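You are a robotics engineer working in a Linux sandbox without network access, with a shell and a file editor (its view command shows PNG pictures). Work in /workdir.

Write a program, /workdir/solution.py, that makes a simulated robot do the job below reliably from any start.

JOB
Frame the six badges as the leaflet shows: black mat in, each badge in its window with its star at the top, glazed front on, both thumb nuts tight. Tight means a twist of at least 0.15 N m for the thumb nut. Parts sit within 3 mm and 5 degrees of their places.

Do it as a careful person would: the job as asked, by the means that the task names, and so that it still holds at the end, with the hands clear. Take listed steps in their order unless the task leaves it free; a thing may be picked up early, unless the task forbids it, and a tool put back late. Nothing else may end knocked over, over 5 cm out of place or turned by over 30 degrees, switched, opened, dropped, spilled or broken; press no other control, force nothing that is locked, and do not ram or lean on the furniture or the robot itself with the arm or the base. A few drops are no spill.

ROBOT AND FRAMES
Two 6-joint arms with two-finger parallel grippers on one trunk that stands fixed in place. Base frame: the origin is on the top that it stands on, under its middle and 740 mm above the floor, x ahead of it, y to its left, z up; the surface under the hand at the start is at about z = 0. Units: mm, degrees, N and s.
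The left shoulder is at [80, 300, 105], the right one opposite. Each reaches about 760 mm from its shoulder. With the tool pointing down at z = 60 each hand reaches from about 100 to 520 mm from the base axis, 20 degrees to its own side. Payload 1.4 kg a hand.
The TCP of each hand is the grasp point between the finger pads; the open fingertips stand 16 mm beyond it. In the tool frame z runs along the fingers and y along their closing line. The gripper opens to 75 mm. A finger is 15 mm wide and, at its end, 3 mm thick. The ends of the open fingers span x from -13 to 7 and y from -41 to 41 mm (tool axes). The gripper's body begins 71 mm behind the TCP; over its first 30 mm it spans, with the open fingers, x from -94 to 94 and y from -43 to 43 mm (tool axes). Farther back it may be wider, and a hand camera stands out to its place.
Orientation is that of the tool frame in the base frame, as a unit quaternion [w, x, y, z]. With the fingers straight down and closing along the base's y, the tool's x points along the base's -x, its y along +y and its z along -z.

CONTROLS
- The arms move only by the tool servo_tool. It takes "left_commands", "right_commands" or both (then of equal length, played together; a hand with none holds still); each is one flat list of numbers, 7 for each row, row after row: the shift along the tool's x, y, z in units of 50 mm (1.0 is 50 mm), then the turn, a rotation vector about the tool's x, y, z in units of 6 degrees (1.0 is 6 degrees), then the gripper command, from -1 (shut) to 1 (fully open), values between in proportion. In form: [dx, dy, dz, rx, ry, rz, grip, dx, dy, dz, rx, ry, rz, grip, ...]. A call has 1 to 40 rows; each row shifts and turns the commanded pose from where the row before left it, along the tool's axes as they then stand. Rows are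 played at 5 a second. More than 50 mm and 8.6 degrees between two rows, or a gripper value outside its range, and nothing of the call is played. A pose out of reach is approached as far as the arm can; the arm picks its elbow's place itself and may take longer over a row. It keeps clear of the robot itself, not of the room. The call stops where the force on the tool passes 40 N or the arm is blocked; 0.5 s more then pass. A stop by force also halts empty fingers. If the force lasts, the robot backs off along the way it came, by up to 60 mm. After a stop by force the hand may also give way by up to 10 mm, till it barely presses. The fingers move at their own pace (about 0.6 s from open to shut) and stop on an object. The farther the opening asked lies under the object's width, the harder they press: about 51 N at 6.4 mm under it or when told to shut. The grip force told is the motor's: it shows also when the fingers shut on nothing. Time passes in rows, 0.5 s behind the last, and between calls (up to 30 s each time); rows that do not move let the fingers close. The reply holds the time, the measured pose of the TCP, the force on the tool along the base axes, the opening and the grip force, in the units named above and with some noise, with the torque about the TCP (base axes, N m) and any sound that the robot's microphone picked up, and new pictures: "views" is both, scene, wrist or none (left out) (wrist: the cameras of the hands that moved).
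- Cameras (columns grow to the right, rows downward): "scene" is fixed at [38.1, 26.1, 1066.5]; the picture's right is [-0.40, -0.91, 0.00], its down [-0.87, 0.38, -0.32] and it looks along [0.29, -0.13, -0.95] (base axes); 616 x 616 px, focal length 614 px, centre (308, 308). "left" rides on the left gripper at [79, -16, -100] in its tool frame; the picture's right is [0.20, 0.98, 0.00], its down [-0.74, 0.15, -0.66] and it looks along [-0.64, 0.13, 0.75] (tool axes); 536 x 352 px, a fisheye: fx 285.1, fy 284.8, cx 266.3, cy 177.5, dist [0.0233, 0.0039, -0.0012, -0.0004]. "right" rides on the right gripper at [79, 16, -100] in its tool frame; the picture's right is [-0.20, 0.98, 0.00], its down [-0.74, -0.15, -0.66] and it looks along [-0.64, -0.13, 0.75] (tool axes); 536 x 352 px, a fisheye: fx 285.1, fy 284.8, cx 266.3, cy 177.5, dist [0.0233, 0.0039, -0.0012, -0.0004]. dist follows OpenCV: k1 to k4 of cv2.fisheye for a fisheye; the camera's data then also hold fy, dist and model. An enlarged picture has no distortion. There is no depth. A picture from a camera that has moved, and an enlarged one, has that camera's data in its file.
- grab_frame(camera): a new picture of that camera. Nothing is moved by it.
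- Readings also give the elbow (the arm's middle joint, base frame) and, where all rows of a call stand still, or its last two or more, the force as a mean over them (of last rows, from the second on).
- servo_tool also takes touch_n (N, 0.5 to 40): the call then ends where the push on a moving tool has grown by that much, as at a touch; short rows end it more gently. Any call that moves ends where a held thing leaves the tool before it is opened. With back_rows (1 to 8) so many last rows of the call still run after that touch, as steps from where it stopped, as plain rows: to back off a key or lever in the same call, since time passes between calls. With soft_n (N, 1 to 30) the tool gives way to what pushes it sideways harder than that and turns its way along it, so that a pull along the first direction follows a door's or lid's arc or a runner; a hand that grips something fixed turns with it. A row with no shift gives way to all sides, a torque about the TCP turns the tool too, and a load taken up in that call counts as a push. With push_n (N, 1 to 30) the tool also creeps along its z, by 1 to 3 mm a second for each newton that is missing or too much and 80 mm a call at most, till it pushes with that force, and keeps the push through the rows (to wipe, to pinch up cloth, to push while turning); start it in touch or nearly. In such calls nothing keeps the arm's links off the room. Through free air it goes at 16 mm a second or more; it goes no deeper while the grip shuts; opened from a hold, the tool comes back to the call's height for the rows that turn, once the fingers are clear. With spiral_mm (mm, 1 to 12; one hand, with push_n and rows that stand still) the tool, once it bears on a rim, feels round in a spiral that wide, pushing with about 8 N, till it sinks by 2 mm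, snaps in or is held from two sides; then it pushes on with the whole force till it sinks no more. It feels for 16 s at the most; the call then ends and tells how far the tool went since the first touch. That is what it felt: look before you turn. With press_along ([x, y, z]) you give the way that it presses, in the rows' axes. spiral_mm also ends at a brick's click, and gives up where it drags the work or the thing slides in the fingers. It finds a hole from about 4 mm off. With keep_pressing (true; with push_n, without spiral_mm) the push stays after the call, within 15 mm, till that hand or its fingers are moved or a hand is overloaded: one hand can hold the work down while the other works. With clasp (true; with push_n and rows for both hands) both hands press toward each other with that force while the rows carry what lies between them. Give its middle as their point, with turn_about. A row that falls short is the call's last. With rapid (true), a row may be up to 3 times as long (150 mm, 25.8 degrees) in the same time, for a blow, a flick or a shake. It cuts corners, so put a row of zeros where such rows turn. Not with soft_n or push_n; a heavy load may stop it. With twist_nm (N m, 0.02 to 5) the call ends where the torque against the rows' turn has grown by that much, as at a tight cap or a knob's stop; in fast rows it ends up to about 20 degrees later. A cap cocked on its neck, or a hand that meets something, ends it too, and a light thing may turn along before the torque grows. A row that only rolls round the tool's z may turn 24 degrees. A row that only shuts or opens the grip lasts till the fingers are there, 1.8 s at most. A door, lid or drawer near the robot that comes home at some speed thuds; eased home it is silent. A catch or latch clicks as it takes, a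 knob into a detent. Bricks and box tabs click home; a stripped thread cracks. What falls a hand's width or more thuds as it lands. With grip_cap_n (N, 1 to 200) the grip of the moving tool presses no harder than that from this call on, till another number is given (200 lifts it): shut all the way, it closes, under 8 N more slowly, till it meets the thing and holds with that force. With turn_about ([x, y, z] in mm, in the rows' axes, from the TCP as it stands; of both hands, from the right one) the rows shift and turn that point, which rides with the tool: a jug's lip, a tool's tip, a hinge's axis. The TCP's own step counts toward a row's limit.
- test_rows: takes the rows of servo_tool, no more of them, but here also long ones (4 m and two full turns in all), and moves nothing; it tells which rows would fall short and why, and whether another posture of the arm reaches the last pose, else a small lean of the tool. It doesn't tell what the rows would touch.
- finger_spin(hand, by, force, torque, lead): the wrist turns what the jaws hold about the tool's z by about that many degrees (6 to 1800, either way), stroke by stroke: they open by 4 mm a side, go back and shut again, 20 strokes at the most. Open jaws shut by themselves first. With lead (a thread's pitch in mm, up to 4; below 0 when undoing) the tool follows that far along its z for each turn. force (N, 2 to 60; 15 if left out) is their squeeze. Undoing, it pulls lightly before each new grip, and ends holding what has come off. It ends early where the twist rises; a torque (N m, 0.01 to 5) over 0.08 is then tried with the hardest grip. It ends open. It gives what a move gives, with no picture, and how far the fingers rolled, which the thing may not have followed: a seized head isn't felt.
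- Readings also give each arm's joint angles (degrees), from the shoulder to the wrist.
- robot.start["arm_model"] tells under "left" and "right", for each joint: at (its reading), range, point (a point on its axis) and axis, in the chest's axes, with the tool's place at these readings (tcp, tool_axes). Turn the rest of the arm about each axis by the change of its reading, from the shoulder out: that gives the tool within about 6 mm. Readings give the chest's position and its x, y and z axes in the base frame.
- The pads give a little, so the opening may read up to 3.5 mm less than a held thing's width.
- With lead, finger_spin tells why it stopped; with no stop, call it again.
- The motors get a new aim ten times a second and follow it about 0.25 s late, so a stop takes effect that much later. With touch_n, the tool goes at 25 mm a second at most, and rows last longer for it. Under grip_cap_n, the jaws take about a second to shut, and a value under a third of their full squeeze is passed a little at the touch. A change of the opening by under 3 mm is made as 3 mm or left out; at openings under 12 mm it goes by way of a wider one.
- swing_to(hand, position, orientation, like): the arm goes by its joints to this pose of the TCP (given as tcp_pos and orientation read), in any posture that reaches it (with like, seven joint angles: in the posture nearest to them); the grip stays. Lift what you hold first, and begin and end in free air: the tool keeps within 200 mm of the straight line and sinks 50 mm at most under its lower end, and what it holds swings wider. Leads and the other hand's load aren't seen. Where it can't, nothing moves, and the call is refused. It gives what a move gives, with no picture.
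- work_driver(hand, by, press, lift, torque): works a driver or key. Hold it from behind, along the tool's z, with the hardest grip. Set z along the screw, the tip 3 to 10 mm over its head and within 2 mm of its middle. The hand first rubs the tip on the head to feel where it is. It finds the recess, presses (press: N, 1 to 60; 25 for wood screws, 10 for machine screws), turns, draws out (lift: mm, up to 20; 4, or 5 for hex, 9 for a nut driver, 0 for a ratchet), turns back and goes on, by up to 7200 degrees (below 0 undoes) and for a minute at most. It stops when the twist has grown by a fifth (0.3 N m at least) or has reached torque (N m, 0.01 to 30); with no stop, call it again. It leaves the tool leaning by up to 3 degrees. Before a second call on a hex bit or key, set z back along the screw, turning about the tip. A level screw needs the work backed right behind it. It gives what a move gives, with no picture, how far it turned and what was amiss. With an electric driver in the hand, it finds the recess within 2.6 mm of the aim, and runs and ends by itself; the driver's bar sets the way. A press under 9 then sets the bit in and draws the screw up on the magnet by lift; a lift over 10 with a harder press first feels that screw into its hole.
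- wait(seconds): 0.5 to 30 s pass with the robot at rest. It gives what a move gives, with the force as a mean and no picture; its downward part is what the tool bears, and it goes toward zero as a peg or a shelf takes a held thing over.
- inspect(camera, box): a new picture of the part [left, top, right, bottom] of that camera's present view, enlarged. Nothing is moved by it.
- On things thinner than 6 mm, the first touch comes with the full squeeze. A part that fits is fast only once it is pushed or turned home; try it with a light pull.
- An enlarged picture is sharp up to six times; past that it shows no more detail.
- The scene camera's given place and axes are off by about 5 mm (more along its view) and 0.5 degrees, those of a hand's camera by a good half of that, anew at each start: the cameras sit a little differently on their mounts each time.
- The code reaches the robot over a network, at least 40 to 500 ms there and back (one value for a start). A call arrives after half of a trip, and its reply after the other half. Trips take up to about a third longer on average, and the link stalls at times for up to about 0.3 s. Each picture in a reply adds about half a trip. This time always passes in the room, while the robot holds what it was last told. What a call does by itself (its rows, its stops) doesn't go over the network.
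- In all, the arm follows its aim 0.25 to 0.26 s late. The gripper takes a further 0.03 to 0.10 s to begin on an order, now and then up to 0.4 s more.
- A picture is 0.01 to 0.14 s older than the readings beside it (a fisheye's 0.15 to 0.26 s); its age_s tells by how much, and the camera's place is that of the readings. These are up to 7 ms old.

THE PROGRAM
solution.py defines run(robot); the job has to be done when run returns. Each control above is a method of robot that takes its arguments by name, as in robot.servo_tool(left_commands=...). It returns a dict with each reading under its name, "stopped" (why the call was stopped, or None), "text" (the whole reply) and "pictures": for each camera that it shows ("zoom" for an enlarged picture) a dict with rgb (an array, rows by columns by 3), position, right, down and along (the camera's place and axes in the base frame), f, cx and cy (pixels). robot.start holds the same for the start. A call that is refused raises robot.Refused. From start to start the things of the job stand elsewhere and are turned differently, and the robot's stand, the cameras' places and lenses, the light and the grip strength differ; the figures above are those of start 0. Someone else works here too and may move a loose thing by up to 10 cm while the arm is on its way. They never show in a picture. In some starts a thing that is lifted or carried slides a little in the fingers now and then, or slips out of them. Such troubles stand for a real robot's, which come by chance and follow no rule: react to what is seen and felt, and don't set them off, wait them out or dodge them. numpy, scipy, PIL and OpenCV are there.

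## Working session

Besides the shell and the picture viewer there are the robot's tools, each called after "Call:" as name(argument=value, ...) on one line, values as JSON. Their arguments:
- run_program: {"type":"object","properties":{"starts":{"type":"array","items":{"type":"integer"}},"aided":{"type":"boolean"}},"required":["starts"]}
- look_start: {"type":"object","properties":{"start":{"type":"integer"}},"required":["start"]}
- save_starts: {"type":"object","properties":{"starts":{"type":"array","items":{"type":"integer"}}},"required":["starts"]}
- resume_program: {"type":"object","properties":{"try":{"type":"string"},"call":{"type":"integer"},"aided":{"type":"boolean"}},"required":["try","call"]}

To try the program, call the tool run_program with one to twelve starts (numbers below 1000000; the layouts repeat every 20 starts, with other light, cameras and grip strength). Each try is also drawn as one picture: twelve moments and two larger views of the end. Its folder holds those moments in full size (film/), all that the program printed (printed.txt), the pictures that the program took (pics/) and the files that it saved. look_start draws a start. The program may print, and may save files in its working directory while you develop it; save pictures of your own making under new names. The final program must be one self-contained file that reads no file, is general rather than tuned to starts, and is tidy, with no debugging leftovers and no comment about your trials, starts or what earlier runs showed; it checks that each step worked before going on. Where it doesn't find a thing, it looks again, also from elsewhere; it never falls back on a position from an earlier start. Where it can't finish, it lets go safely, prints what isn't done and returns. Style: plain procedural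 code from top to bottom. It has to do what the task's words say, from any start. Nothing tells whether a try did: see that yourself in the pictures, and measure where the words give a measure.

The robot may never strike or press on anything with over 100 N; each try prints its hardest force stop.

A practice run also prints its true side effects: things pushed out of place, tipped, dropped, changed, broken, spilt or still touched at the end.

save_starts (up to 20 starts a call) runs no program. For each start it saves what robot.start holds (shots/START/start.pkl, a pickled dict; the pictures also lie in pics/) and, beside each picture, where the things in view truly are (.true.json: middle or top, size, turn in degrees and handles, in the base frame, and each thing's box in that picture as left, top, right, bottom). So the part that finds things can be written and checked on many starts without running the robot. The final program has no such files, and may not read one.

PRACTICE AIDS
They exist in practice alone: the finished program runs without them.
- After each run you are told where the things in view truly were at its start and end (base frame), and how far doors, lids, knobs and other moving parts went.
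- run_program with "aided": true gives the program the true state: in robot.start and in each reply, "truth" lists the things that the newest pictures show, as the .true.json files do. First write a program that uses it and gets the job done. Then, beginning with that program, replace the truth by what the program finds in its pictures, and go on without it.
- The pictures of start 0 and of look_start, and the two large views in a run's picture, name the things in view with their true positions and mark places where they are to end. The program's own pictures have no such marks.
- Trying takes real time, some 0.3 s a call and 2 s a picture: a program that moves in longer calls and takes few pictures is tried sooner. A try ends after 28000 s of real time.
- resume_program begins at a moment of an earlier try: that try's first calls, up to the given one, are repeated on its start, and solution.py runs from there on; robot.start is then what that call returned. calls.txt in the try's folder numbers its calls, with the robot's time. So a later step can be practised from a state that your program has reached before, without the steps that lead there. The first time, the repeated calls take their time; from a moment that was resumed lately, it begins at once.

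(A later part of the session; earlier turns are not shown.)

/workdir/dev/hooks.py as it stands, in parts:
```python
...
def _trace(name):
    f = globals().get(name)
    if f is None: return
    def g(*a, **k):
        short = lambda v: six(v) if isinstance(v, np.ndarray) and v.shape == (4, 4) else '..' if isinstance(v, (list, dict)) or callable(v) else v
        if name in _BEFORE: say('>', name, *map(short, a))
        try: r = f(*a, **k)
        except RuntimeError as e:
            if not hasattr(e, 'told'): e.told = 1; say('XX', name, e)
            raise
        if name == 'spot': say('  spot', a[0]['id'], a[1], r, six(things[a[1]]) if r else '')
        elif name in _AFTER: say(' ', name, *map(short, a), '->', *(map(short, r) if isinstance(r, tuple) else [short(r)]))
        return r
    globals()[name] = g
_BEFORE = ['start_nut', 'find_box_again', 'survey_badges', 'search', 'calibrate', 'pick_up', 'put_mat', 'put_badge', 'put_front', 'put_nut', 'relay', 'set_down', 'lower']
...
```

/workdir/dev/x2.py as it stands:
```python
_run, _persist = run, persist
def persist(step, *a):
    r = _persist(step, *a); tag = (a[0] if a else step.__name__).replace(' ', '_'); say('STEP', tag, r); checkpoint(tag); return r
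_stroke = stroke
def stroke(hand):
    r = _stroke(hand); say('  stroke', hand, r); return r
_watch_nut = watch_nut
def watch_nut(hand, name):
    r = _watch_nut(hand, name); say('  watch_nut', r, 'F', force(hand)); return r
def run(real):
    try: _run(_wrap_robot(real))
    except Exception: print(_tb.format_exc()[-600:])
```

Call:
run_program(starts=[20,21,23,27,32,25])

```text
start 20: the program ran to its end; ended at 1643 s after 624 calls; force stops 0; side effects: none; picture: runs/023_start20/film.png
truly, at the start (base frame, mm): window mat middle [459.0, -252.0, 21.0], turned -90.0 degrees; glazed front middle [439.0, 268.0, 27.0], turned -90.0 degrees; red souvenir badge middle [275.0, -252.0, 20.0], turned -55.0 degrees; yellow souvenir badge middle [345.0, -322.0, 20.0], turned -140.0 degrees; green souvenir badge middle [275.0, -182.0, 20.0], turned -70.0 degrees; blue souvenir badge middle [345.0, -182.0, 20.0], turned -115.0 degrees; purple souvenir badge middle [275.0, -322.0, 20.0], turned -30.0 degrees; orange souvenir badge middle [345.0, -252.0, 20.0], turned -130.0 degrees; thumb nut middle [292.0, 225.0, 16.0], turned -90.0 degrees; thumb nut middle [292.0, 305.0, 16.0], turned -90.0 degrees; badge frame work board middle [387.0, 10.0, 10.0], turned -90.0 degrees; shadow box middle [342.0, 10.0, 30.0], turned -90.0 degrees; badge frame leaflet middle [647.0, 21.0, 133.0], turned -89.0 degrees
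truly, at the end (base frame, mm): window mat middle [341.0, 9.0, 17.0], turned -90.0 degrees; glazed front middle [439.0, 268.0, 27.0], turned -90.0 degrees; red souvenir badge middle [373.0, 71.0, 19.0], turned -90.0 degrees; yellow souvenir badge middle [372.0, 9.0, 19.0], turned -91.0 degrees; green souvenir badge middle [372.0, -51.0, 19.0], turned -90.0 degrees; blue souvenir badge middle [310.0, 70.0, 19.0], turned -91.0 degrees; purple souvenir badge middle [310.0, 10.0, 19.0], turned -91.0 degrees; orange souvenir badge middle [310.0, -52.0, 19.0], turned -90.0 degrees; thumb nut middle [292.0, 225.0, 16.0], turned -90.0 degrees; thumb nut middle [292.0, 305.0, 16.0], turned -90.0 degrees; shadow box middle [342.0, 10.0, 30.0], turned -90.0 degrees; badge frame work board middle [387.0, 10.0, 10.0], turned -90.0 degrees
Trouble: something is in the way of the right hand.
Trouble: the front could not be picked up.
Trouble: the front could not be picked up.
Trouble: the front could not be picked up.
Trouble: the front could not be picked up.
Trouble: the front could not be picked up.
Trouble: the front could not be picked up.
Trouble: the front could not be picked up.
Trouble: the front could not be picked up.
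Not done: the glazed front, the left nut, the right nut.

start 21: the program ran to its end; ended at 1327 s after 538 calls; force stops 0; side effects: none; picture: runs/023_start21/film.png
truly, at the start (base frame, mm): window mat middle [409.0, -252.0, 21.0], turned -90.0 degrees; glazed front middle [389.0, 268.0, 27.0], turned -90.0 degrees; red souvenir badge middle [225.0, -252.0, 20.0], turned -55.0 degrees; yellow souvenir badge middle [295.0, -322.0, 20.0], turned -140.0 degrees; green souvenir badge middle [225.0, -182.0, 20.0], turned -70.0 degrees; blue souvenir badge middle [295.0, -182.0, 20.0], turned -115.0 degrees; purple souvenir badge middle [225.0, -322.0, 20.0], turned -30.0 degrees; orange souvenir badge middle [295.0, -252.0, 20.0], turned -130.0 degrees; thumb nut middle [242.0, 225.0, 16.0], turned -90.0 degrees; thumb nut middle [242.0, 305.0, 16.0], turned -90.0 degrees; badge frame work board middle [337.0, 10.0, 10.0], turned -90.0 degrees; shadow box middle [292.0, 10.0, 30.0], turned -90.0 degrees; badge frame leaflet middle [597.0, 37.0, 133.0], turned -91.0 degrees
truly, at the end (base frame, mm): window mat middle [293.0, 9.0, 17.0], turned -91.0 degrees; glazed front middle [293.0, 9.0, 34.0], turned -91.0 degrees; red souvenir badge middle [325.0, 69.0, 19.0], turned -92.0 degrees; yellow souvenir badge middle [324.0, 8.0, 19.0], turned -93.0 degrees; green souvenir badge middle [322.0, -53.0, 19.0], turned -92.0 degrees; blue souvenir badge middle [263.0, 70.0, 19.0], turned -89.0 degrees; orange souvenir badge middle [261.0, -52.0, 19.0], turned -91.0 degrees; thumb nut middle [291.0, -95.0, 49.0], turned -76.0 degrees; thumb nut middle [293.0, 115.0, 49.0], turned -31.0 degrees; shadow box middle [292.0, 10.0, 30.0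], turned -91.0 degrees; lanyard peg middle [130.0, 727.0, 32.0], turned -90.0 degrees; badge frame work board middle [337.0, 10.0, 10.0], turned -90.0 degrees; lanyard peg middle [80.0, 727.0, 32.0], turned -90.0 degrees; drying block middle [105.0, 752.0, 8.0], turned -90.0 degrees; lanyard peg middle [130.0, 777.0, 32.0], turned -90.0 degrees
Trouble: no hand reaches the mat.
Trouble: something is in the way of the right hand.
The badges are framed.

start 23: the program ran to its end; ended at 1287 s after 530 calls; force stops 0; side effects: none; picture: runs/023_start23/film.png
truly, at the start (base frame, mm): window mat middle [459.0, -102.0, 21.0], turned -90.0 degrees; glazed front middle [439.0, 418.0, 27.0], turned -90.0 degrees; red souvenir badge middle [275.0, -102.0, 20.0], turned -55.0 degrees; yellow souvenir badge middle [345.0, -172.0, 20.0], turned -140.0 degrees; green souvenir badge middle [275.0, -32.0, 20.0], turned -70.0 degrees; blue souvenir badge middle [345.0, -32.0, 20.0], turned -115.0 degrees; purple souvenir badge middle [275.0, -172.0, 20.0], turned -30.0 degrees; orange souvenir badge middle [345.0, -102.0, 20.0], turned -130.0 degrees; thumb nut middle [292.0, 375.0, 16.0], turned -90.0 degrees; thumb nut middle [292.0, 455.0, 16.0], turned -90.0 degrees; badge frame work board middle [387.0, 160.0, 10.0], turned -90.0 degrees; shadow box middle [342.0, 160.0, 30.0], turned -90.0 degrees; badge frame leaflet middle [644.0, 150.0, 133.0], turned -91.0 degrees
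truly, at the end (base frame, mm): window mat middle [341.0, 159.0, 17.0], turned -90.0 degrees; glazed front middle [341.0, 159.0, 34.0], turned -90.0 degrees; red souvenir badge middle [372.0, 219.0, 19.0], turned -93.0 degrees; yellow souvenir badge middle [372.0, 159.0, 19.0], turned -92.0 degrees; green souvenir badge middle [372.0, 98.0, 19.0], turned -91.0 degrees; blue souvenir badge middle [314.0, 221.0, 21.0], turned -92.0 degrees; purple souvenir badge middle [311.0, 160.0, 19.0], turned -92.0 degrees; orange souvenir badge middle [310.0, 98.0, 19.0], turned -93.0 degrees; thumb nut middle [342.0, 264.0, 49.0], turned -18.0 degrees; thumb nut middle [340.0, 54.0, 49.0], turned -61.0 degrees; shadow box middle [341.0, 159.0, 30.0], turned -90.0 degrees; badge frame work board middle [387.0, 160.0, 10.0], turned -90.0 degrees; badge frame leaflet middle [644.0, 150.0, 133.0], turned -91.0 degrees
Trouble: something is in the way of the right hand.
Trouble: something is in the way of the right hand.
The badges are framed.

start 27: the program ran to its end; ended at 1442 s after 632 calls; force stops 0; side effects: none; picture: runs/023_start27/film.png
truly, at the start (base frame, mm): window mat middle [409.0, -202.0, 21.0], turned -90.0 degrees; glazed front middle [389.0, 318.0, 27.0], turned -90.0 degrees; red souvenir badge middle [225.0, -202.0, 20.0], turned -55.0 degrees; yellow souvenir badge middle [295.0, -272.0, 20.0], turned -140.0 degrees; green souvenir badge middle [225.0, -132.0, 20.0], turned -70.0 degrees; blue souvenir badge middle [295.0, -132.0, 20.0], turned -115.0 degrees; purple souvenir badge middle [225.0, -272.0, 20.0], turned -30.0 degrees; orange souvenir badge middle [295.0, -202.0, 20.0], turned -130.0 degrees; thumb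 nut middle [242.0, 275.0, 16.0], turned -90.0 degrees; thumb nut middle [242.0, 355.0, 16.0], turned -90.0 degrees; badge frame work board middle [337.0, 60.0, 10.0], turned -90.0 degrees; shadow box middle [292.0, 60.0, 30.0], turned -90.0 degrees; badge frame leaflet middle [592.0, 60.0, 133.0], turned -90.0 degrees
truly, at the end (base frame, mm): window mat middle [291.0, 59.0, 17.0], turned -91.0 degrees; glazed front middle [291.0, 58.0, 34.0], turned -91.0 degrees; red souvenir badge middle [323.0, 120.0, 19.0], turned -96.0 degrees; yellow souvenir badge middle [321.0, 59.0, 19.0], turned -91.0 degrees; green souvenir badge middle [320.0, -2.0, 19.0], turned -95.0 degrees; blue souvenir badge middle [260.0, 122.0, 19.0], turned -89.0 degrees; purple souvenir badge middle [260.0, 61.0, 19.0], turned -95.0 degrees; orange souvenir badge middle [258.0, 0.0, 19.0], turned -88.0 degrees; thumb nut middle [293.0, 164.0, 49.0], turned -8.0 degrees; thumb nut middle [289.0, -46.0, 49.0], turned -110.0 degrees; shadow box middle [291.0, 59.0, 30.0], turned -91.0 degrees; badge frame work board middle [336.0, 59.0, 10.0], turned -90.0 degrees
Trouble: something is in the way of the right hand.
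Trouble: something is in the way of the right hand.
Trouble: something is in the way of the right hand.
The badges are framed.

start 32: the program ran to its end; ended at 1349 s after 516 calls; force stops 0; side effects: none; picture: runs/023_start32/film.png
truly, at the start (base frame, mm): window mat middle [459.0, -202.0, 21.0], turned -90.0 degrees; glazed front middle [439.0, 318.0, 27.0], turned -90.0 degrees; red souvenir badge middle [275.0, -202.0, 20.0], turned -55.0 degrees; yellow souvenir badge middle [345.0, -272.0, 20.0], turned -140.0 degrees; green souvenir badge middle [275.0, -132.0, 20.0], turned -70.0 degrees; blue souvenir badge middle [345.0, -132.0, 20.0], turned -115.0 degrees; purple souvenir badge middle [275.0, -272.0, 20.0], turned -30.0 degrees; orange souvenir badge middle [345.0, -202.0, 20.0], turned -130.0 degrees; thumb nut middle [292.0, 275.0, 16.0], turned -90.0 degrees; thumb nut middle [292.0, 355.0, 16.0], turned -90.0 degrees; badge frame work board middle [387.0, 60.0, 10.0], turned -90.0 degrees; shadow box middle [342.0, 60.0, 30.0], turned -90.0 degrees; badge frame leaflet middle [642.0, 60.0, 133.0], turned -90.0 degrees
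truly, at the end (base frame, mm): window mat middle [342.0, 58.0, 17.0], turned -90.0 degrees; glazed front middle [343.0, 58.0, 34.0], turned -90.0 degrees; red souvenir badge middle [373.0, 119.0, 19.0], turned -91.0 degrees; yellow souvenir badge middle [373.0, 58.0, 19.0], turned -91.0 degrees; green souvenir badge middle [373.0, -3.0, 19.0], turned -91.0 degrees; blue souvenir badge middle [311.0, 118.0, 19.0], turned -92.0 degrees; purple souvenir badge middle [311.0, 59.0, 19.0], turned -91.0 degrees; orange souvenir badge middle [311.0, -2.0, 19.0], turned -90.0 degrees; thumb nut middle [343.0, 164.0, 49.0], turned -20.0 degrees; thumb nut middle [342.0, -46.0, 49.0], turned -115.0 degrees; shadow box middle [343.0, 59.0, 30.0], turned -90.0 degrees; badge frame work board middle [387.0, 60.0, 10.0], turned -90.0 degrees
Trouble: the nut has shifted in the hand.
The badges are framed.

start 25: the program ran to its end; ended at 1954 s after 898 calls; force stops 0; side effects: none; picture: runs/023_start25/film.png
truly, at the start (base frame, mm): window mat middle [459.0, -102.0, 21.0], turned -90.0 degrees; glazed front middle [439.0, 418.0, 27.0], turned -90.0 degrees; red souvenir badge middle [275.0, -102.0, 20.0], turned -55.0 degrees; yellow souvenir badge middle [345.0, -172.0, 20.0], turned -140.0 degrees; green souvenir badge middle [275.0, -32.0, 20.0], turned -70.0 degrees; blue souvenir badge middle [345.0, -32.0, 20.0], turned -115.0 degrees; purple souvenir badge middle [275.0, -172.0, 20.0], turned -30.0 degrees; orange souvenir badge middle [345.0, -102.0, 20.0], turned -130.0 degrees; thumb nut middle [292.0, 375.0, 16.0], turned -90.0 degrees; thumb nut middle [292.0, 455.0, 16.0], turned -90.0 degrees; badge frame work board middle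 [387.0, 160.0, 10.0], turned -90.0 degrees; shadow box middle [342.0, 160.0, 30.0], turned -90.0 degrees; badge frame leaflet middle [642.0, 160.0, 133.0], turned -90.0 degrees
truly, at the end (base frame, mm): window mat middle [342.0, 160.0, 17.0], turned -90.0 degrees; glazed front middle [439.0, 418.0, 27.0], turned -90.0 degrees; red souvenir badge middle [373.0, 221.0, 19.0], turned -90.0 degrees; yellow souvenir badge middle [373.0, 160.0, 19.0], turned -89.0 degrees; green souvenir badge middle [372.0, 99.0, 19.0], turned -90.0 degrees; blue souvenir badge middle [346.0, -27.0, 20.0], turned -112.0 degrees; purple souvenir badge middle [275.0, -172.0, 20.0], turned -30.0 degrees; orange souvenir badge middle [287.0, 4.0, 13.0], turned -174.0 degrees; thumb nut middle [292.0, 375.0, 16.0], turned -90.0 degrees; thumb nut middle [292.0, 455.0, 16.0], turned -90.0 degrees; shadow box middle [342.0, 160.0, 30.0], turned -90.0 degrees; badge frame work board middle [387.0, 160.0, 10.0], turned -90.0 degrees; badge frame leaflet middle [642.0, 160.0, 133.0], turned -90.0 degrees
Trouble: something is in the way of the left hand.
Trouble: a move was stopped: stopped in row 9 (right hand): the held thing left the tool; the commanded pose is now the measured one.
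Trouble: the orange is nowhere to be seen.
Trouble: the orange is nowhere to be seen.
Trouble: the orange is nowhere to be seen.
Trouble: the orange is nowhere to be seen.
Trouble: the orange is nowhere to be seen.
Trouble: the orange is nowhere to be seen.
Trouble: the orange is nowhere to be seen.
Not done: the orange badge, the purple badge, the blue badge, checking the badges, the glazed front, the left nut, the right nut.
```

```bash
cd /workdir; for s in 20 21 23 25 27 32; do echo "=== $s"; grep -E 'STEP|XX|!!' runs/023_start$s/log.txt | cut -c1-200 | head -50; grep checkpoint runs/023_start$s/log.txt | tail -1; done
```

```text
=== 20
[ 28   85s] STEP get_ready True
[ 54  151s] STEP g True
[ 78  209s] STEP green True
[ 98  254s] STEP yellow True
[120  308s] STEP red True
[139  352s] STEP orange True
[158  397s] STEP purple True
[173  435s] XX settle something is in the way of the right hand
[204  508s] STEP blue True
[214  522s] STEP g True
[264  666s] XX put_front the front could not be picked up
[315  803s] XX put_front the front could not be picked up
[366  942s] XX put_front the front could not be picked up
[417 1079s] XX put_front the front could not be picked up
[468 1218s] XX put_front the front could not be picked up
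[519 1358s] XX put_front the front could not be picked up
[570 1497s] XX put_front the front could not be picked up
[621 1636s] XX put_front the front could not be picked up
[621 1636s] STEP g False
[621 1636s] == checkpoint g real 2114
=== 21
[ 28   72s] STEP get_ready True
[ 34   90s] XX relay no hand reaches the mat
[ 70  170s] STEP g True
[ 90  213s] STEP green True
[121  279s] STEP yellow True
[143  326s] STEP red True
[166  376s] STEP orange True
[183  410s] STEP purple True
[196  441s] XX settle something is in the way of the right hand
[231  518s] STEP blue True
[241  532s] STEP g True
[280  619s] STEP g True
[385  916s] !! servo_tool {'twist_nm': 0.3} | stopped in row 25 (left hand): the torque grew by the amount asked; the commanded pose is now the measured one | ['stopped in row 25 (left hand): the torq
[393  935s] !! servo_tool {'twist_nm': 0.3} | stopped in row 8 (left hand): the torque grew by the amount asked; the commanded pose is now the measured one | ['stopped in row 8 (left hand): the torque
[394  937s] STEP left_nut True
[526 1302s] !! servo_tool {'twist_nm': 0.3} | stopped in row 4 (right hand): the torque grew by the amount asked; the commanded pose is now the measured one | ['stopped in row 4 (right hand): the torq
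[534 1317s] !! servo_tool {'twist_nm': 0.3} | stopped in row 5 (right hand): the torque grew by the amount asked; the commanded pose is now the measured one | ['stopped in row 5 (right hand): the torq
[535 1318s] STEP right_nut True
[535 1318s] == checkpoint right_nut real 2276
=== 23
[ 29   75s] STEP get_ready True
[ 51  133s] XX settle something is in the way of the right hand
[ 75  193s] XX settle something is in the way of the right hand
[108  269s] STEP g True
[128  311s] STEP green True
[168  400s] STEP yellow True
[187  439s] STEP red True
[206  479s] STEP orange True
[247  574s] STEP purple True
[269  618s] STEP blue True
[278  622s] STEP g True
[314  697s] STEP g True
[418  986s] !! servo_tool {'twist_nm': 0.3} | stopped in row 30 (left hand): the torque grew by the amount asked; the commanded pose is now the measured one | ['stopped in row 30 (left hand): the torq
[426 1005s] !! servo_tool {'twist_nm': 0.3} | stopped in row 5 (left hand): the torque grew by the amount asked; the commanded pose is now the measured one | ['stopped in row 5 (left hand): the torque
[427 1006s] STEP left_nut True
[519 1263s] !! servo_tool {'twist_nm': 0.3} | stopped in row 25 (left hand): the torque grew by the amount asked; the commanded pose is now the measured one | ['stopped in row 25 (left hand): the torq
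[526 1278s] !! servo_tool {'twist_nm': 0.3} | stopped in row 4 (left hand): the torque grew by the amount asked; the commanded pose is now the measured one | ['stopped in row 4 (left hand): the torque
[527 1280s] STEP right_nut True
[527 1280s] == checkpoint right_nut real 2240
=== 25
[ 29   75s] STEP get_ready True
[ 69  176s] STEP g True
[ 94  232s] STEP green True
[152  365s] STEP yellow True
[157  377s] XX settle something is in the way of the left hand
[180  424s] STEP red True
[191  452s] !! servo_tool {} | stopped in row 9 (right hand): the held thing left the tool; the commanded pose is now the measured one | ['stopped in row 9 (right hand): the held thing left the tool; 
[191  452s] XX put_badge a move was stopped: stopped in row 9 (right hand): the held thing left the tool; the commanded pose is now the measured one
[295  667s] XX search the orange is nowhere to be seen
[395  878s] XX search the orange is nowhere to be seen
[495 1093s] XX search the orange is nowhere to be seen
[595 1309s] XX search the orange is nowhere to be seen
[695 1524s] XX search the orange is nowhere to be seen
[795 1737s] XX search the orange is nowhere to be seen
[895 1945s] XX search the orange is nowhere to be seen
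[895 1945s] STEP orange False
[895 1945s] == checkpoint orange real 2789
=== 27
[ 29   71s] STEP get_ready True
[ 54  126s] STEP g True
[ 73  164s] STEP green True
[ 94  206s] STEP yellow True
[110  247s] XX settle something is in the way of the right hand
[134  310s] XX settle something is in the way of the right hand
[167  387s] STEP red True
[182  420s] XX settle something is in the way of the right hand
[213  482s] STEP orange True
[233  522s] STEP purple True
[257  569s] STEP blue True
[328  688s] STEP g True
[359  756s] STEP g True
[466 1038s] !! servo_tool {'twist_nm': 0.3} | stopped in row 24 (left hand): the torque grew by the amount asked; the commanded pose is now the measured one | ['stopped in row 24 (left hand): the torq
[474 1056s] !! servo_tool {'twist_nm': 0.3} | stopped in row 6 (left hand): the torque grew by the amount asked; the commanded pose is now the measured one | ['stopped in row 6 (left hand): the torque
[475 1057s] STEP left_nut True
[620 1414s] !! servo_tool {'twist_nm': 0.3} | stopped in row 28 (right hand): the torque grew by the amount asked; the commanded pose is now the measured one | ['stopped in row 28 (right hand): the to
[628 1432s] !! servo_tool {'twist_nm': 0.3} | stopped in row 4 (right hand): the torque grew by the amount asked; the commanded pose is now the measured one | ['stopped in row 4 (right hand): the torq
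[629 1433s] STEP right_nut True
[629 1433s] == checkpoint right_nut real 2414
=== 32
[ 28   78s] STEP get_ready True
[ 56  148s] STEP g True
[ 77  196s] STEP green True
[100  250s] STEP yellow True
[135  337s] STEP red True
[154  382s] STEP orange True
[176  431s] STEP purple True
[200  488s] STEP blue True
[211  506s] STEP g True
[248  594s] STEP g True
[269  639s] XX start_nut the nut has shifted in the hand
[382  965s] !! servo_tool {'twist_nm': 0.3} | stopped in row 26 (left hand): the torque grew by the amount asked; the commanded pose is now the measured one | ['stopped in row 26 (left hand): the torq
[390  984s] !! servo_tool {'twist_nm': 0.3} | stopped in row 3 (left hand): the torque grew by the amount asked; the commanded pose is now the measured one | ['stopped in row 3 (left hand): the torque
[391  986s] STEP left_nut True
[504 1318s] !! servo_tool {'twist_nm': 0.3} | stopped in row 28 (right hand): the torque grew by the amount asked; the commanded pose is now the measured one | ['stopped in row 28 (right hand): the to
[512 1338s] !! servo_tool {'twist_nm': 0.3} | stopped in row 4 (right hand): the torque grew by the amount asked; the commanded pose is now the measured one | ['stopped in row 4 (right hand): the torq
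[513 1339s] STEP right_nut True
[513 1339s] == checkpoint right_nut real 2195
```

View /workdir/runs/023_start20/film.png

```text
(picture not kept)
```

```bash
cd /workdir; sed -i "s/step.__name__).replace/getattr(step,'tag',step.__name__)).replace/" dev/x2.py; sed -i 's/    globals()\[name\] = g/    g.tag = name; globals()[name] = g/' dev/hooks.py; awk '/STEP blue/{f=1} f' runs/023_start20/log.txt | cut -c1-190 | head -70
```

```text
[204  508s] STEP blue True
[204  508s] == checkpoint blue real 638
[204  508s] > survey_badges
[205  510s]   gap left 75 -> 75.0 0.1
[208  522s]   fit [52] box [341.06   9.15  26.43   0.26   0.33  -0.07] d [-0.18 -0.54 -0.74  0.16  0.05 -0.03] q 1.00
[209  522s]   spot 53 green True [371.63 -52.4   20.99   0.21   0.36  -0.2 ]
[209  522s]   misplacement green -> [-0.33 -0.53  0.02 -0.05  0.03 -0.13]
[210  522s]   spot 54 yellow True [371.67   7.5   20.93   0.23   0.37  -0.42]
[210  522s]   misplacement yellow -> [-0.36 -1.64 -0.31 -0.03  0.04 -0.35]
[211  522s]   spot 55 red True [372.16  70.17  21.18   0.27   0.36   0.31]
[211  522s]   misplacement red -> [ 0.05  0.04 -0.34  0.01  0.03  0.38]
[212  522s]   spot 56 orange True [308.94 -53.4   21.17   0.24   0.37   0.05]
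[212  522s]   misplacement orange -> [-1.02 -1.61 -0.16 -0.02  0.04  0.12]
[213  522s]   spot 57 purple True [309.45   9.01  21.53   0.25   0.38  -0.34]
[213  522s]   misplacement purple -> [-0.59 -0.21 -0.08 -0.01  0.05 -0.27]
[214  522s]   spot 58 blue True [308.96  70.02  21.74   0.23   0.37  -0.39]
[214  522s]   misplacement blue -> [-1.15 -0.2  -0.15 -0.03  0.04 -0.32]
[214  522s] STEP g True
[214  522s] == checkpoint g real 659
[214  522s] > put_front
[214  522s] > search front
[216  535s]   fit [59] front [491.62  56.32  35.01   0.22  -0.25   0.25] d [ 3.56  0.17  1.01  0.21 -0.25  2.25] q 0.65
[216  535s]   fit [59] front [494.42  52.98  27.35  -1.03   2.29  -0.62] d [ 6.35 -3.17 -6.65 -1.    2.3   1.4 ] q 0.70
[216  535s]   fit [59] front [342.5   50.05  33.65   0.34   0.27   0.38] d [ 1.44 -9.11 -0.35  0.35  0.26  2.38] q 0.55
[216  535s]   fit [59] front [346.51  48.2   26.09   1.22  -0.68   0.83] d [  5.45 -10.96  -7.91   1.21  -0.71   2.83] q 0.53
[216  535s]   spot 59 front True [491.62  56.32  35.01   0.22  -0.25   0.25]
[216  535s]   choose_grasp front [341.15   9.08  41.43   0.26   0.33  -0.07] False -> left [ -75.      1.12    6.96    0.   -179.89   90.  ]
[216  535s] > pick_up left front [ -75.      1.12    6.96    0.   -179.89   90.  ]
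[217  539s]   gap left 40 -> 40.0 0.1
[219  544s]   spot 60 front False 
[219  544s] > search front
[220  547s]   gap left 75 -> 75.0 0.1
[222  551s]   spot 61 front False 
[224  557s]   fit [62] front [491.63  56.3   35.     0.18  -0.28   0.26] d [ 3.57  0.15  1.    0.18 -0.29  2.26] q 0.66
[224  557s]   fit [62] front [494.12  53.23  27.92  -0.95   2.22  -0.58] d [ 6.06 -2.92 -6.08 -0.92  2.23  1.44] q 0.69
[224  557s]   fit [62] front [346.05  46.95  26.98   1.21  -0.55   0.8 ] d [  4.99 -12.2   -7.02   1.2   -0.57   2.81] q 0.55
[224  557s]   fit [62] front [345.35  47.37  28.3    1.16  -0.38   0.79] d [  4.29 -11.78  -5.7    1.15  -0.41   2.8 ] q 0.53
[224  557s]   spot 62 front True [491.63  56.3   35.     0.18  -0.28   0.26]
[224  557s]   choose_grasp front [341.15   9.08  41.43   0.26   0.33  -0.07] False -> left [ -75.      1.12    6.96    0.   -179.89   90.  ]
[224  557s] > pick_up left front [ -75.      1.12    6.96    0.   -179.89   90.  ]
[225  560s]   gap left 40 -> 40.0 0.1
[227  565s]   spot 63 front False 
[227  565s] > search front
[228  568s]   gap left 75 -> 75.0 0.0
[230  572s]   spot 64 front False 
[232  578s]   fit [65] front [491.56  56.33  35.11   0.18  -0.27   0.26] d [ 3.5   0.18  1.11  0.18 -0.28  2.26] q 0.65
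[232  578s]   fit [65] front [494.14  53.18  27.83  -0.99   2.25  -0.58] d [ 6.08 -2.97 -6.17 -0.96  2.26  1.44] q 0.69
[232  578s]   fit [65] front [346.73  52.99  25.67   0.78  -0.72   0.59] d [ 5.66 -6.16 -8.33  0.76 -0.74  2.59] q 0.48
[232  578s]   fit [65] front [347.41  42.9   24.44   0.91  -0.88   0.64] d [  6.35 -16.25  -9.56   0.89  -0.9    2.64] q 0.55
[232  578s]   spot 65 front True [491.56  56.33  35.11   0.18  -0.27   0.26]
[232  578s]   choose_grasp front [341.15   9.08  41.43   0.26   0.33  -0.07] False -> left [ -75.      1.12    6.96    0.   -179.89   90.  ]
[232  578s] > pick_up left front [ -75.      1.12    6.96    0.   -179.89   90.  ]
[233  582s]   gap left 40 -> 40.0 0.1
[235  586s]   spot 66 front False 
[235  586s] > search front
[236  589s]   gap left 75 -> 75.0 0.0
[238  594s]   spot 67 front False 
[240  600s]   fit [68] front [491.13  56.6   35.73   0.23  -0.22   0.29] d [ 3.07  0.45  1.73  0.23 -0.23  2.29] q 0.65
[240  600s]   fit [68] front [493.99  53.22  27.98  -1.     2.32  -0.6 ] d [ 5.93 -2.93 -6.02 -0.97  2.33  1.42] q 0.70
[240  600s]   fit [68] front [347.29  53.46  24.65  -0.14  -0.83   0.06] d [ 6.23 -5.69 -9.35 -0.16 -0.83  2.06] q 0.48
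[240  600s]   fit [68] front [347.3   43.08  24.65   0.69  -0.86   0.52] d [  6.24 -16.07  -9.35   0.67  -0.87   2.53] q 0.54
[240  600s]   spot 68 front True [491.13  56.6   35.73   0.23  -0.22   0.29]
[240  600s]   choose_grasp front [341.15   9.08  41.43   0.26   0.33  -0.07] False -> left [ -75.      1.12    6.96    0.   -179.89   90.  ]
[240  600s] > pick_up left front [ -75.      1.12    6.96    0.   -179.89   90.  ]
[241  604s]   gap left 40 -> 40.0 0.1
[243  608s]   spot 69 front False 
[243  608s] > search front
[244  611s]   gap left 75 -> 75.0 0.0
[246  616s]   spot 70 front False 
[248  622s]   fit [71] front [490.85  56.76  36.43   0.14  -0.48   0.29] d [ 2.79  0.61  2.43  0.13 -0.49  2.29] q 0.66
```

```bash
cd /workdir/dev; cat show.py off.py; python3 show.py 3 023_20 59-61
```

```text
"show.py COLS RUN ids... [RUN ids...]: pictures with their last fits"
from off import *
ims=[]
for a in sys.argv[2:]:
    if '_' in a: r=a; FF=fits(r); continue
    for i in (range(int(a.split('-')[0]),int(a.split('-')[1])+1) if '-' in a else [int(a)]):
        p=pic(r,i); F=[f for f in FF if i in f['ids'] and f['shape']!='ring' and f['free'] is not None]
        if F: p=fitpics(r,F[-1])[F[-1]['ids'].index(i)]
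        ims.append(draw(p,[(f['shape'],f['T'],(0,255,0) if f['q']>.55 else (255,0,0)) for f in F],label=f"{r} #{i} {p['cam']} "+' '.join(f"{f['shape']} {f['q']:.2f}" for f in F[:3])))
sheet(ims,int(sys.argv[1]))
"offline helpers: loads the program's parts"
import sys,os,glob,pickle,types,json,time
import numpy as np, cv2
from PIL import Image
np.set_printoptions(linewidth=200,suppress=True,precision=2)
M=types.ModuleType('M')
for f in sorted(glob.glob('/workdir/src/[a-z]_*.py')): exec(compile(open(f).read(),f,'exec'),M.__dict__)
globals().update({k:v for k,v in M.__dict__.items() if not k.startswith('__') and k!='robot'})
def fake(start):
    M.robot=types.SimpleNamespace(start=pickle.load(open(f'/workdir/shots/{start%20}/start.pkl','rb')))
    for h in('left','right'): M.set_up_arm(h)
def oldlog(run):
    "pictures of the early experiments"
    out={}; fake(int(run.split('start')[1]))
    for e in pickle.load(open(run+'/log.pkl','rb')):
        p=dict(e['pic']); p['rgb']=np.array(Image.open(f"{run}/{e['name']}.png").convert('RGB'))
        if 'dist' in p: continue
        p['pose']=camera_pose(p); p['free']=np.pad(np.ones(np.array(p['rgb'].shape[:2])-8,np.float32),4)
        p['colour']=cv2.GaussianBlur(p['rgb'].astype(np.float32),(0,0),.7); p['cam']=h=e['cam']
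        if h!='scene':
            p['gap']=e['read'][h+'_finger_gap']; p['tool']=p['pose']@inverse(arms[h]['mount']); cover(p,p['tool'],gripper_solids(p['gap']))
            p['joints']=unchain(h,p['tool'],np.array(e['read'][h+'_joint angles'])[JOINTS])
        out[e['name']]=p
    return out
def draw(p,items=(),scale=1,mask=True,label=None):
    im=cv2.resize(p['rgb'],None,fx=scale,fy=scale,interpolation=cv2.INTER_CUBIC)
    if mask:
        m=cv2.resize(p['free'],None,fx=scale,fy=scale,interpolation=cv2.INTER_NEAREST).astype(np.uint8)
        im[cv2.morphologyEx(m,cv2.MORPH_GRADIENT,np.ones((2,2),np.uint8))>0]=(0,255,255)
    for it in items:
        shape,T=it[:2]; col=it[2] if len(it)>2 else (0,255,0)
        e=outline(shape,carry(inverse(T),p['pose'][:3,3])); u,d=project(p,carry(T,e[:,:3]))
        for a in (u+.5)*scale-.5:
            if np.abs(a).max()<1e4: cv2.circle(im,(int(round(a[0])),int(round(a[1]))),1,col,-1)
    if label: cv2.putText(im,label,(4,16),0,.5,(0,0,0),3); cv2.putText(im,label,(4,16),0,.5,(255,255,255),1)
    return im
def sheet(ims,cols=3,out='/workdir/tmp/a.png',width=1620):
    w=max(i.shape[1] for i in ims); h=max(i.shape[0] for i in ims); rows=(len(ims)+cols-1)//cols
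    m=np.zeros((h*rows,w*cols,3),np.uint8)
    for k,i in enumerate(ims): m[(k//cols)*h:(k//cols)*h+i.shape[0],(k%cols)*w:(k%cols)*w+i.shape[1]]=i
    if m.shape[1]>width: m=cv2.resize(m,None,fx=width/m.shape[1],fy=width/m.shape[1],interpolation=cv2.INTER_AREA)
    Image.fromarray(m).save(out)
def six(T): return np.r_[T[:3,3],difference(T,levelled(T))[3:5],yaw_of(T)]
def bundle(views,shape,model,x0,reach=1.0):
    "views: (picture, pose); model(x, eye) -> edges. Fits the shape's parameters with all poses free."
    x=np.array(x0,float); Ts=[T for _,T in views]
    for it in range(4):
        A=[];b=[];res=[]
        for i,(p,_) in enumerate(views):
            T=Ts[i]; eye=carry(inverse(T),p['pose'][:3,3]); e=model(x,eye)
            pl,n,sh,c=find_edges(p,marking(p['colour'],shape),carry(T,e[:,:3]),e[:,3:]@T[:3,:3].T,reach if it<2 else reach/2); ok=sh&(c>.1)
            f=lambda d,x:((project(p,carry(moved(T,d[:3],d[3:]),model(x,eye)[ok,:3]))[0]-pl[ok])*n[ok]).sum(1)
            d=least_squares(lambda d:np.r_[f(d,x),d*.05],np.zeros(6),loss='cauchy',f_scale=.4).x; r=f(d,x); w=1/np.sqrt(1+(r/.4)**2)
            Jd=np.array([(f(d+k*1e-3,x)-r)/1e-3 for k in np.eye(6)]).T*w[:,None]; Jx=np.array([(f(d,x+k*1e-3)-r)/1e-3 for k in np.eye(len(x))]).T*w[:,None]
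            Jx=Jx-Jd@np.linalg.solve(Jd.T@Jd+.0025*np.eye(6),Jd.T@Jx); A.append(Jx); b.append(r*w); res.append(r); Ts[i]=moved(T,d[:3],d[3:])
        A=np.vstack(A); b=np.concatenate(b); H=A.T@A+1e-2*np.eye(len(x)); x=x-np.linalg.solve(H,A.T@b)
        print(x,'+-',np.sqrt(np.diag(np.linalg.inv(H)))*.5,'med res',np.median(np.abs(np.concatenate(res))).round(3))
    return x,Ts
def rundir(r):
    r=str(r); return r if os.path.isdir(r) else sorted(glob.glob(f'/workdir/runs/{r}*' if '_' not in r else '/workdir/runs/'+r.replace('_','_start') if 'start' not in r else '/workdir/runs/'+r))[-1]
def pic(r,i):
    d=rundir(r); p=pickle.load(open(f'{d}/p{i:03d}.pkl','rb')); p['rgb']=np.array(Image.open(f'{d}/p{i:03d}.png').convert('RGB'))
    p['free']=np.pad(np.ones(np.array(p['rgb'].shape[:2])-8,np.float32),4); p['colour']=cv2.GaussianBlur(p['rgb'].astype(np.float32),(0,0),.7)
    seats.update(p.get('seats',{}))
    if p['arm']: cover(p,p['tool'],gripper_solids(p['arm']['gap']))
    return p
def fits(r):
    out=[]
    with open(rundir(r)+'/fits.pkl','rb') as f:
        while True:
            try: out.append(pickle.load(f))
            except EOFError: return out
def fitpics(r,F):
    P=[pic(r,i) for i in F['ids']]
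    for p,m in zip(P,F['free'] or []): p['free']=np.unpackbits(m).reshape(p['free'].shape).astype(np.float32)
    return P
```

View /workdir/tmp/a.png

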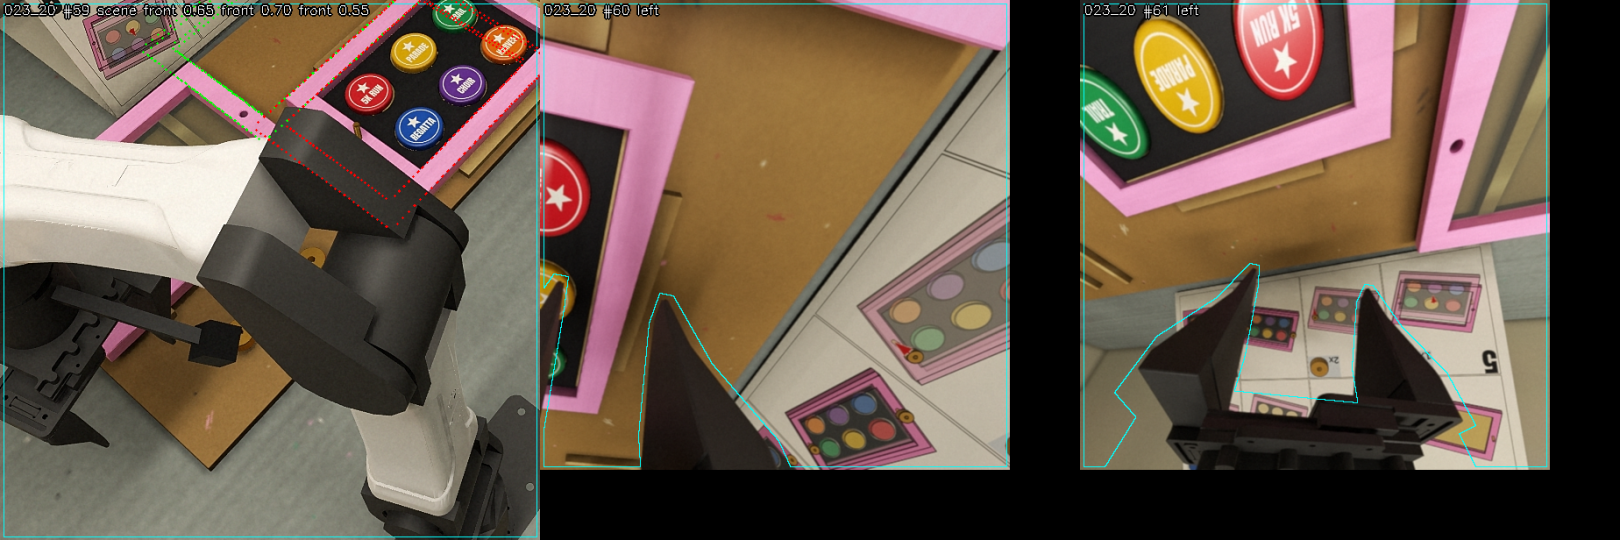

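```bash
cd /workdir; awk '/STEP red/{f=1} f' runs/023_start25/log.txt | cut -c1-190 | head -64
```

```text
[180  424s] STEP red True
[180  424s] == checkpoint red real 585
[180  424s] > put_badge orange
[180  424s]   choose_grasp orange [316.18 101.01  21.59   0.24   0.19   0.18] False -> right [  0.    -0.    10.3  155.88 -90.   -30.  ]
[180  424s] > pick_up right orange [  0.    -0.    10.3  155.88 -90.   -30.  ]
[181  427s]   gap right 57 -> 56.8 0.0
[184  436s]   spot 59 orange True [ 348.91 -102.88   20.04   -0.53    0.26  -39.42]
[186  442s]   settle right [ 348.96 -102.78   41.04   63.12 -168.11  -69.42] 1.0 2 -> [ 0.76 -0.1   0.94  0.05 -0.37  0.16]
[187  442s]   fit [60] badge [ 348.27 -102.66   20.56   -0.49    0.27  -39.51] d [-0.64  0.22  0.51  0.05  0.01 -0.09] q 0.96
[188  445s]   sink right 40.1->30.9 err [ 0.43  0.62  1.79  0.19 -0.13 -0.  ] F [ 0.2 -1.   1.9]
[189  446s]   gap right 0 -> 42.6 22.0
[190  448s]   sink right 32.2->44.9 err [-0.67 -0.84  1.62 -0.28  0.19 -0.09] F [-0.2 -0.7 -2.5]
[191  452s] !! servo_tool {} | stopped in row 9 (right hand): the held thing left the tool; the commanded pose is now the measured one | ['stopped in row 9 (right hand): the held thing left 
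[191  452s] XX put_badge a move was stopped: stopped in row 9 (right hand): the held thing left the tool; the commanded pose is now the measured one
[193  455s]   gap right 8.0 -> 8.0 0.0
[193  455s] > find_box_again False
[194  456s]   gap left 75 -> 75.0 0.1
[197  466s]   fit [61] box [347.18 161.48  26.72   0.2    0.22  -0.22] d [ 1.16  0.4  -0.02  0.21  0.21  1.78] q 1.00
[197  466s]   spot 61 box True [347.18 161.48  26.72   0.2    0.22  -0.22]
[197  466s] > put_badge orange
[197  466s]   choose_grasp orange [315.92 100.62  21.62   0.2    0.22  -0.22] False -> left [  -0.      0.     10.3   127.28 -127.28  135.  ]
[197  466s] > pick_up left orange [  -0.      0.     10.3   127.28 -127.28  135.  ]
[198  470s]   gap left 57 -> 56.0 0.1
[200  472s]   spot 62 orange False 
[200  472s] > search orange
[201  474s]   gap left 75 -> 75.0 0.1
[203  476s]   spot 63 orange False 
[205  482s]   spot 64 orange False 
[206  482s]   spot 65 orange False 
[207  482s]   spot 66 orange False 
[208  490s]   gap right 75 -> 75.0 0.0
[210  494s]   spot 67 orange False 
[212  498s]   spot 68 orange False 
[214  502s]   spot 69 orange False 
[216  506s]   spot 70 orange False 
[218  510s]   spot 71 orange False 
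[220  514s]   spot 72 orange False 
[223  522s]   spot 73 orange False 
[225  526s]   spot 74 orange False 
[227  530s]   spot 75 orange False 
[229  534s]   spot 76 orange False 
[231  538s]   spot 77 orange False 
[233  543s]   spot 78 orange False 
[235  547s]   spot 79 orange False 
[237  550s]   spot 80 orange False 
[239  555s]   spot 81 orange False 
[241  558s]   spot 82 orange False 
[243  562s]   spot 83 orange False 
[245  566s]   spot 84 orange False 
[247  569s]   spot 85 orange False 
[249  573s]   spot 86 orange False 
[251  577s]   spot 87 orange False 
[254  584s]   spot 88 orange False 
[256  588s]   spot 89 orange False 
[258  593s]   spot 90 orange False 
[260  596s]   spot 91 orange False 
[262  600s]   spot 92 orange False 
[264  604s]   spot 93 orange False 
[267  612s]   spot 94 orange False 
[269  616s]   spot 95 orange False 
[271  621s]   spot 96 orange False 
[273  624s]   spot 97 orange False 
[275  629s]   spot 98 orange False 
[277  633s]   spot 99 orange False 
```

```bash
cd /workdir; for s in 20 21 23 25 27; do echo "=== $s"; grep -B7 'something is in the way' runs/023_start$s/log.txt | cut -c1-180; done
```

```text
=== 20
[164  411s]   fit [45] badge [ 344.77 -182.34   21.52   -0.63    0.14  -24.44] d [-0.93  1.79 -0.41 -0.11  0.06  0.35] q 1.00
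[165  414s]   sink right 43.4->31.8 err [ 0.12 -0.5   0.39 -0.47 -0.03 -0.14] F [ 0.  -0.2  3.1]
[166  416s]   gap right 0 -> 42.8 22.1
[167  418s]   sink right 31.4->45.8 err [ 0.45  0.07  3.47  0.12 -0.61 -0.11] F [-0.1 -0.3 -2.2]
[170  428s]   settle right [ 311.06   70.25   47.67 -179.95    0.56  179.82] 2.0 3 22 -> [ 0.21 -0.49  0.28  0.04 -0.05  0.44]
[171  428s]   fit [46] badge [309.17  70.66  37.43  -0.05   0.21  -0.05] d [-0.27 -0.09 -0.09 -0.03  0.13  0.07] q 1.00
[171  428s]   fit [46] window [310.17  70.71  17.56   0.02   0.05   0.33] d [ 0.5   0.45  1.76 -0.    0.02  0.  ] q 1.00
[173  435s] XX settle something is in the way of the right hand
=== 21
[184  413s]   gap right 57 -> 56.9 0.1
[186  416s]   spot 59 blue True [ 297.89 -173.02   20.39   -0.46    0.1   -24.59]
[188  422s]   settle right [ 297.91 -172.94   41.39  146.45  104.11 -144.59] 1.0 2 -> [-0.37 -0.24 -0.3  -0.01  0.04 -0.05]
[189  422s]   fit [60] badge [ 296.8  -171.65   20.75   -0.46    0.13  -24.44] d [-1.1   1.37  0.36 -0.01  0.03  0.16] q 1.00
[190  425s]   sink right 41.7->31.1 err [-1.26 -0.17 -0.05 -0.15  0.07  0.  ] F [ 0.  -0.6  2.3]
[191  427s]   gap right 0 -> 42.7 21.1
[192  429s]   sink right 30.2->45.1 err [ 2.68  1.5   3.37  0.46 -0.93 -0.01] F [ 0.  -0.1 -3.6]
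[196  441s] XX settle something is in the way of the right hand
=== 23
[ 40  106s]   sink right 25.0->41.0 err [ 0.95 -0.39  2.41 -0.17  0.17 -0.07] F [-0.1  0.1 -3.5]
[ 44  118s]   settle right [327.37 102.85  50.94  -1.98 179.49 -89.36] 2.0 3 94 -> [ 2.92  4.62 10.9   1.57 -1.2   0.18]
[ 45  118s]   fit [20] mat [324.09 160.62  31.84  -0.15  -0.47   0.29] d [ 0.16  0.99  0.54  0.6  -1.11 -0.1 ] q 0.89
[ 45  118s]   fit [20] box [325.92 163.52  27.69  -0.16  -0.07   0.64] d [-0.82 -0.83  0.69 -0.16 -0.07  0.07] q 0.96
[ 48  127s]   settle right [ 326.73  101.11   43.89    2.27 -179.01  -89.29] 2.0 3 94 -> [ 0.05  0.16  6.28  0.48 -0.33 -0.21]
[ 49  127s]   fit [21] mat [325.56 163.57  29.7   -0.29  -0.28   0.94] d [-0.12  0.19 -0.09 -0.47  0.02  0.09] q 0.88
[ 49  127s]   fit [21] box [325.91 163.89  27.58  -0.14   0.     0.71] d [-0.01  0.37 -0.11  0.02  0.07  0.07] q 0.96
[ 51  133s] XX settle something is in the way of the right hand
--
[ 67  172s]   fit [23] mat [440.48 -97.08  16.47  -0.32   0.63   1.19] d [-0.76  3.45  0.85 -0.32  0.63 -0.81] q 0.88
[ 67  172s]   spot 23 mat True [440.48 -97.08  16.47  -0.32   0.63   1.19]
[ 68  176s]   settle right [ 441.89 -159.68   37.71    3.57 -179.1   -88.87] 1.0 2 -> [-0.68  0.53 -0.5  -0.02  0.33  0.3 ]
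[ 69  176s]   fit [24] mat [440.45 -98.17  16.32  -0.61   0.47   1.01] d [-0.03 -1.09 -0.14 -0.3  -0.16 -0.18] q 0.88
[ 70  179s]   sink right 38.2->26.9 err [-1.33 -0.13 -0.37 -0.09  0.24  0.02] F [0.6 0.3 2.5]
[ 71  181s]   gap right 0 -> 15.3 22.4
[ 72  183s]   sink right 25.0->40.9 err [ 0.44  0.07  1.66 -0.17 -0.   -0.08] F [ 0.2 -0.8 -2.8]
[ 75  193s] XX settle something is in the way of the right hand
=== 25
[152  365s] STEP yellow True
[152  365s] == checkpoint yellow real 507
[152  365s] > put_badge red
[152  365s]   choose_grasp red [377.46 222.55  21.76  -0.09   0.05   0.18] False -> left [  -0.      0.     10.3   127.28 -127.28  135.  ]
[152  365s] > pick_up left red [  -0.      0.     10.3   127.28 -127.28  135.  ]
[153  367s]   gap left 57 -> 57.6 0.0
[155  371s]   spot 53 red True [ 283.65 -102.58   24.69   -0.17    0.22   35.2 ]
[157  377s] XX settle something is in the way of the left hand
=== 27
[100  222s]   fit [34] badge [ 225.3  -213.71   21.07   -0.27    0.13   34.37] d [-0.83 -0.3  -0.59 -0.1  -0.08  0.05] q 1.00
[101  225s]   sink right 42.7->31.9 err [ 0.65  0.65  1.33 -0.03 -0.16 -0.01] F [ 0.8 -1.4  2.8]
[102  227s]   gap right 0 -> 42.5 21.3
[103  228s]   sink right 32.9->45.9 err [ 3.72  1.52  3.4   0.88 -1.35 -0.11] F [ 0.3  0.3 -2.7]
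[107  241s]   settle right [ 327.97  109.75   51.45  155.96   87.48 -150.69] 2.0 3 22 -> [ 1.88  2.68 12.33  1.83 -0.9  -0.  ]
[108  241s]   fit [35] badge [327.49 107.39  28.37  -2.06   0.66  -0.28] d [ 0.31  0.09  1.06 -0.12 -0.02  0.52] q 1.00
[108  241s]   fit [35] window [329.88 111.73  17.99  -0.1   -0.19  -0.8 ] d [0.64 1.38 0.32 0.   0.   0.  ] q 1.00
[110  247s] XX settle something is in the way of the right hand
--
[122  279s]   gap right 57 -> 56.5 0.2
[125  288s]   spot 37 red True [ 225.75 -211.36   21.32   -0.18    0.12   34.7 ]
[127  294s]   settle right [ 224.58 -213.83   42.08  -76.65 -162.11 -115.31] 1.0 2 -> [ 0.56 -0.68  0.28  0.08 -0.01  0.28]
[128  294s]   fit [38] badge [ 225.65 -212.52   21.45   -0.33    0.     34.64] d [-0.1  -1.16  0.13 -0.15 -0.11 -0.05] q 1.00
[129  296s]   sink right 41.8->32.3 err [-0.58 -0.64 -0.37  0.04  0.17 -0.14] F [-0.6 -1.1  2. ]
[130  298s]   gap right 0 -> 42.8 22.1
[131  300s]   sink right 30.7->46.3 err [ 3.99  2.6   6.07  1.23 -1.94  0.12] F [ 0.3 -1.  -2.3]
[134  310s] XX settle something is in the way of the right hand
--
[173  400s]   fit [45] badge [ 294.9  -214.15   21.88   -0.36    0.26  -40.55] d [ 0.77  1.01 -0.77 -0.12 -0.13  0.1 ] q 1.00
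[174  402s]   sink right 42.4->32.2 err [-0.56 -0.21  0.69 -0.09 -0.13  0.11] F [-0.5 -0.1  1.3]
[175  404s]   gap right 0 -> 42.5 21.3
[176  406s]   sink right 32.6->46.2 err [ 3.83  1.55  3.08  0.56 -1.18 -0.12] F [ 1.  -0.1 -2.2]
[179  414s]   settle right [ 265.01  -10.8    50.3   -92.2  -153.82 -120.94] 2.0 3 22 -> [-0.66 -1.35 -0.87 -0.34 -0.06  0.08]
[180  414s]   fit [46] badge [266.15  -8.46  40.68   0.37   0.35  -1.19] d [-0.06 -0.24  0.18 -0.07 -0.13 -0.13] q 1.00
[180  414s]   fit [46] window [264.1  -12.97  16.01   0.1    0.39  -0.99] d [-1.46 -3.33 -1.61 -0.01 -0.03 -0.  ] q 1.00
[182  420s] XX settle something is in the way of the right hand
```

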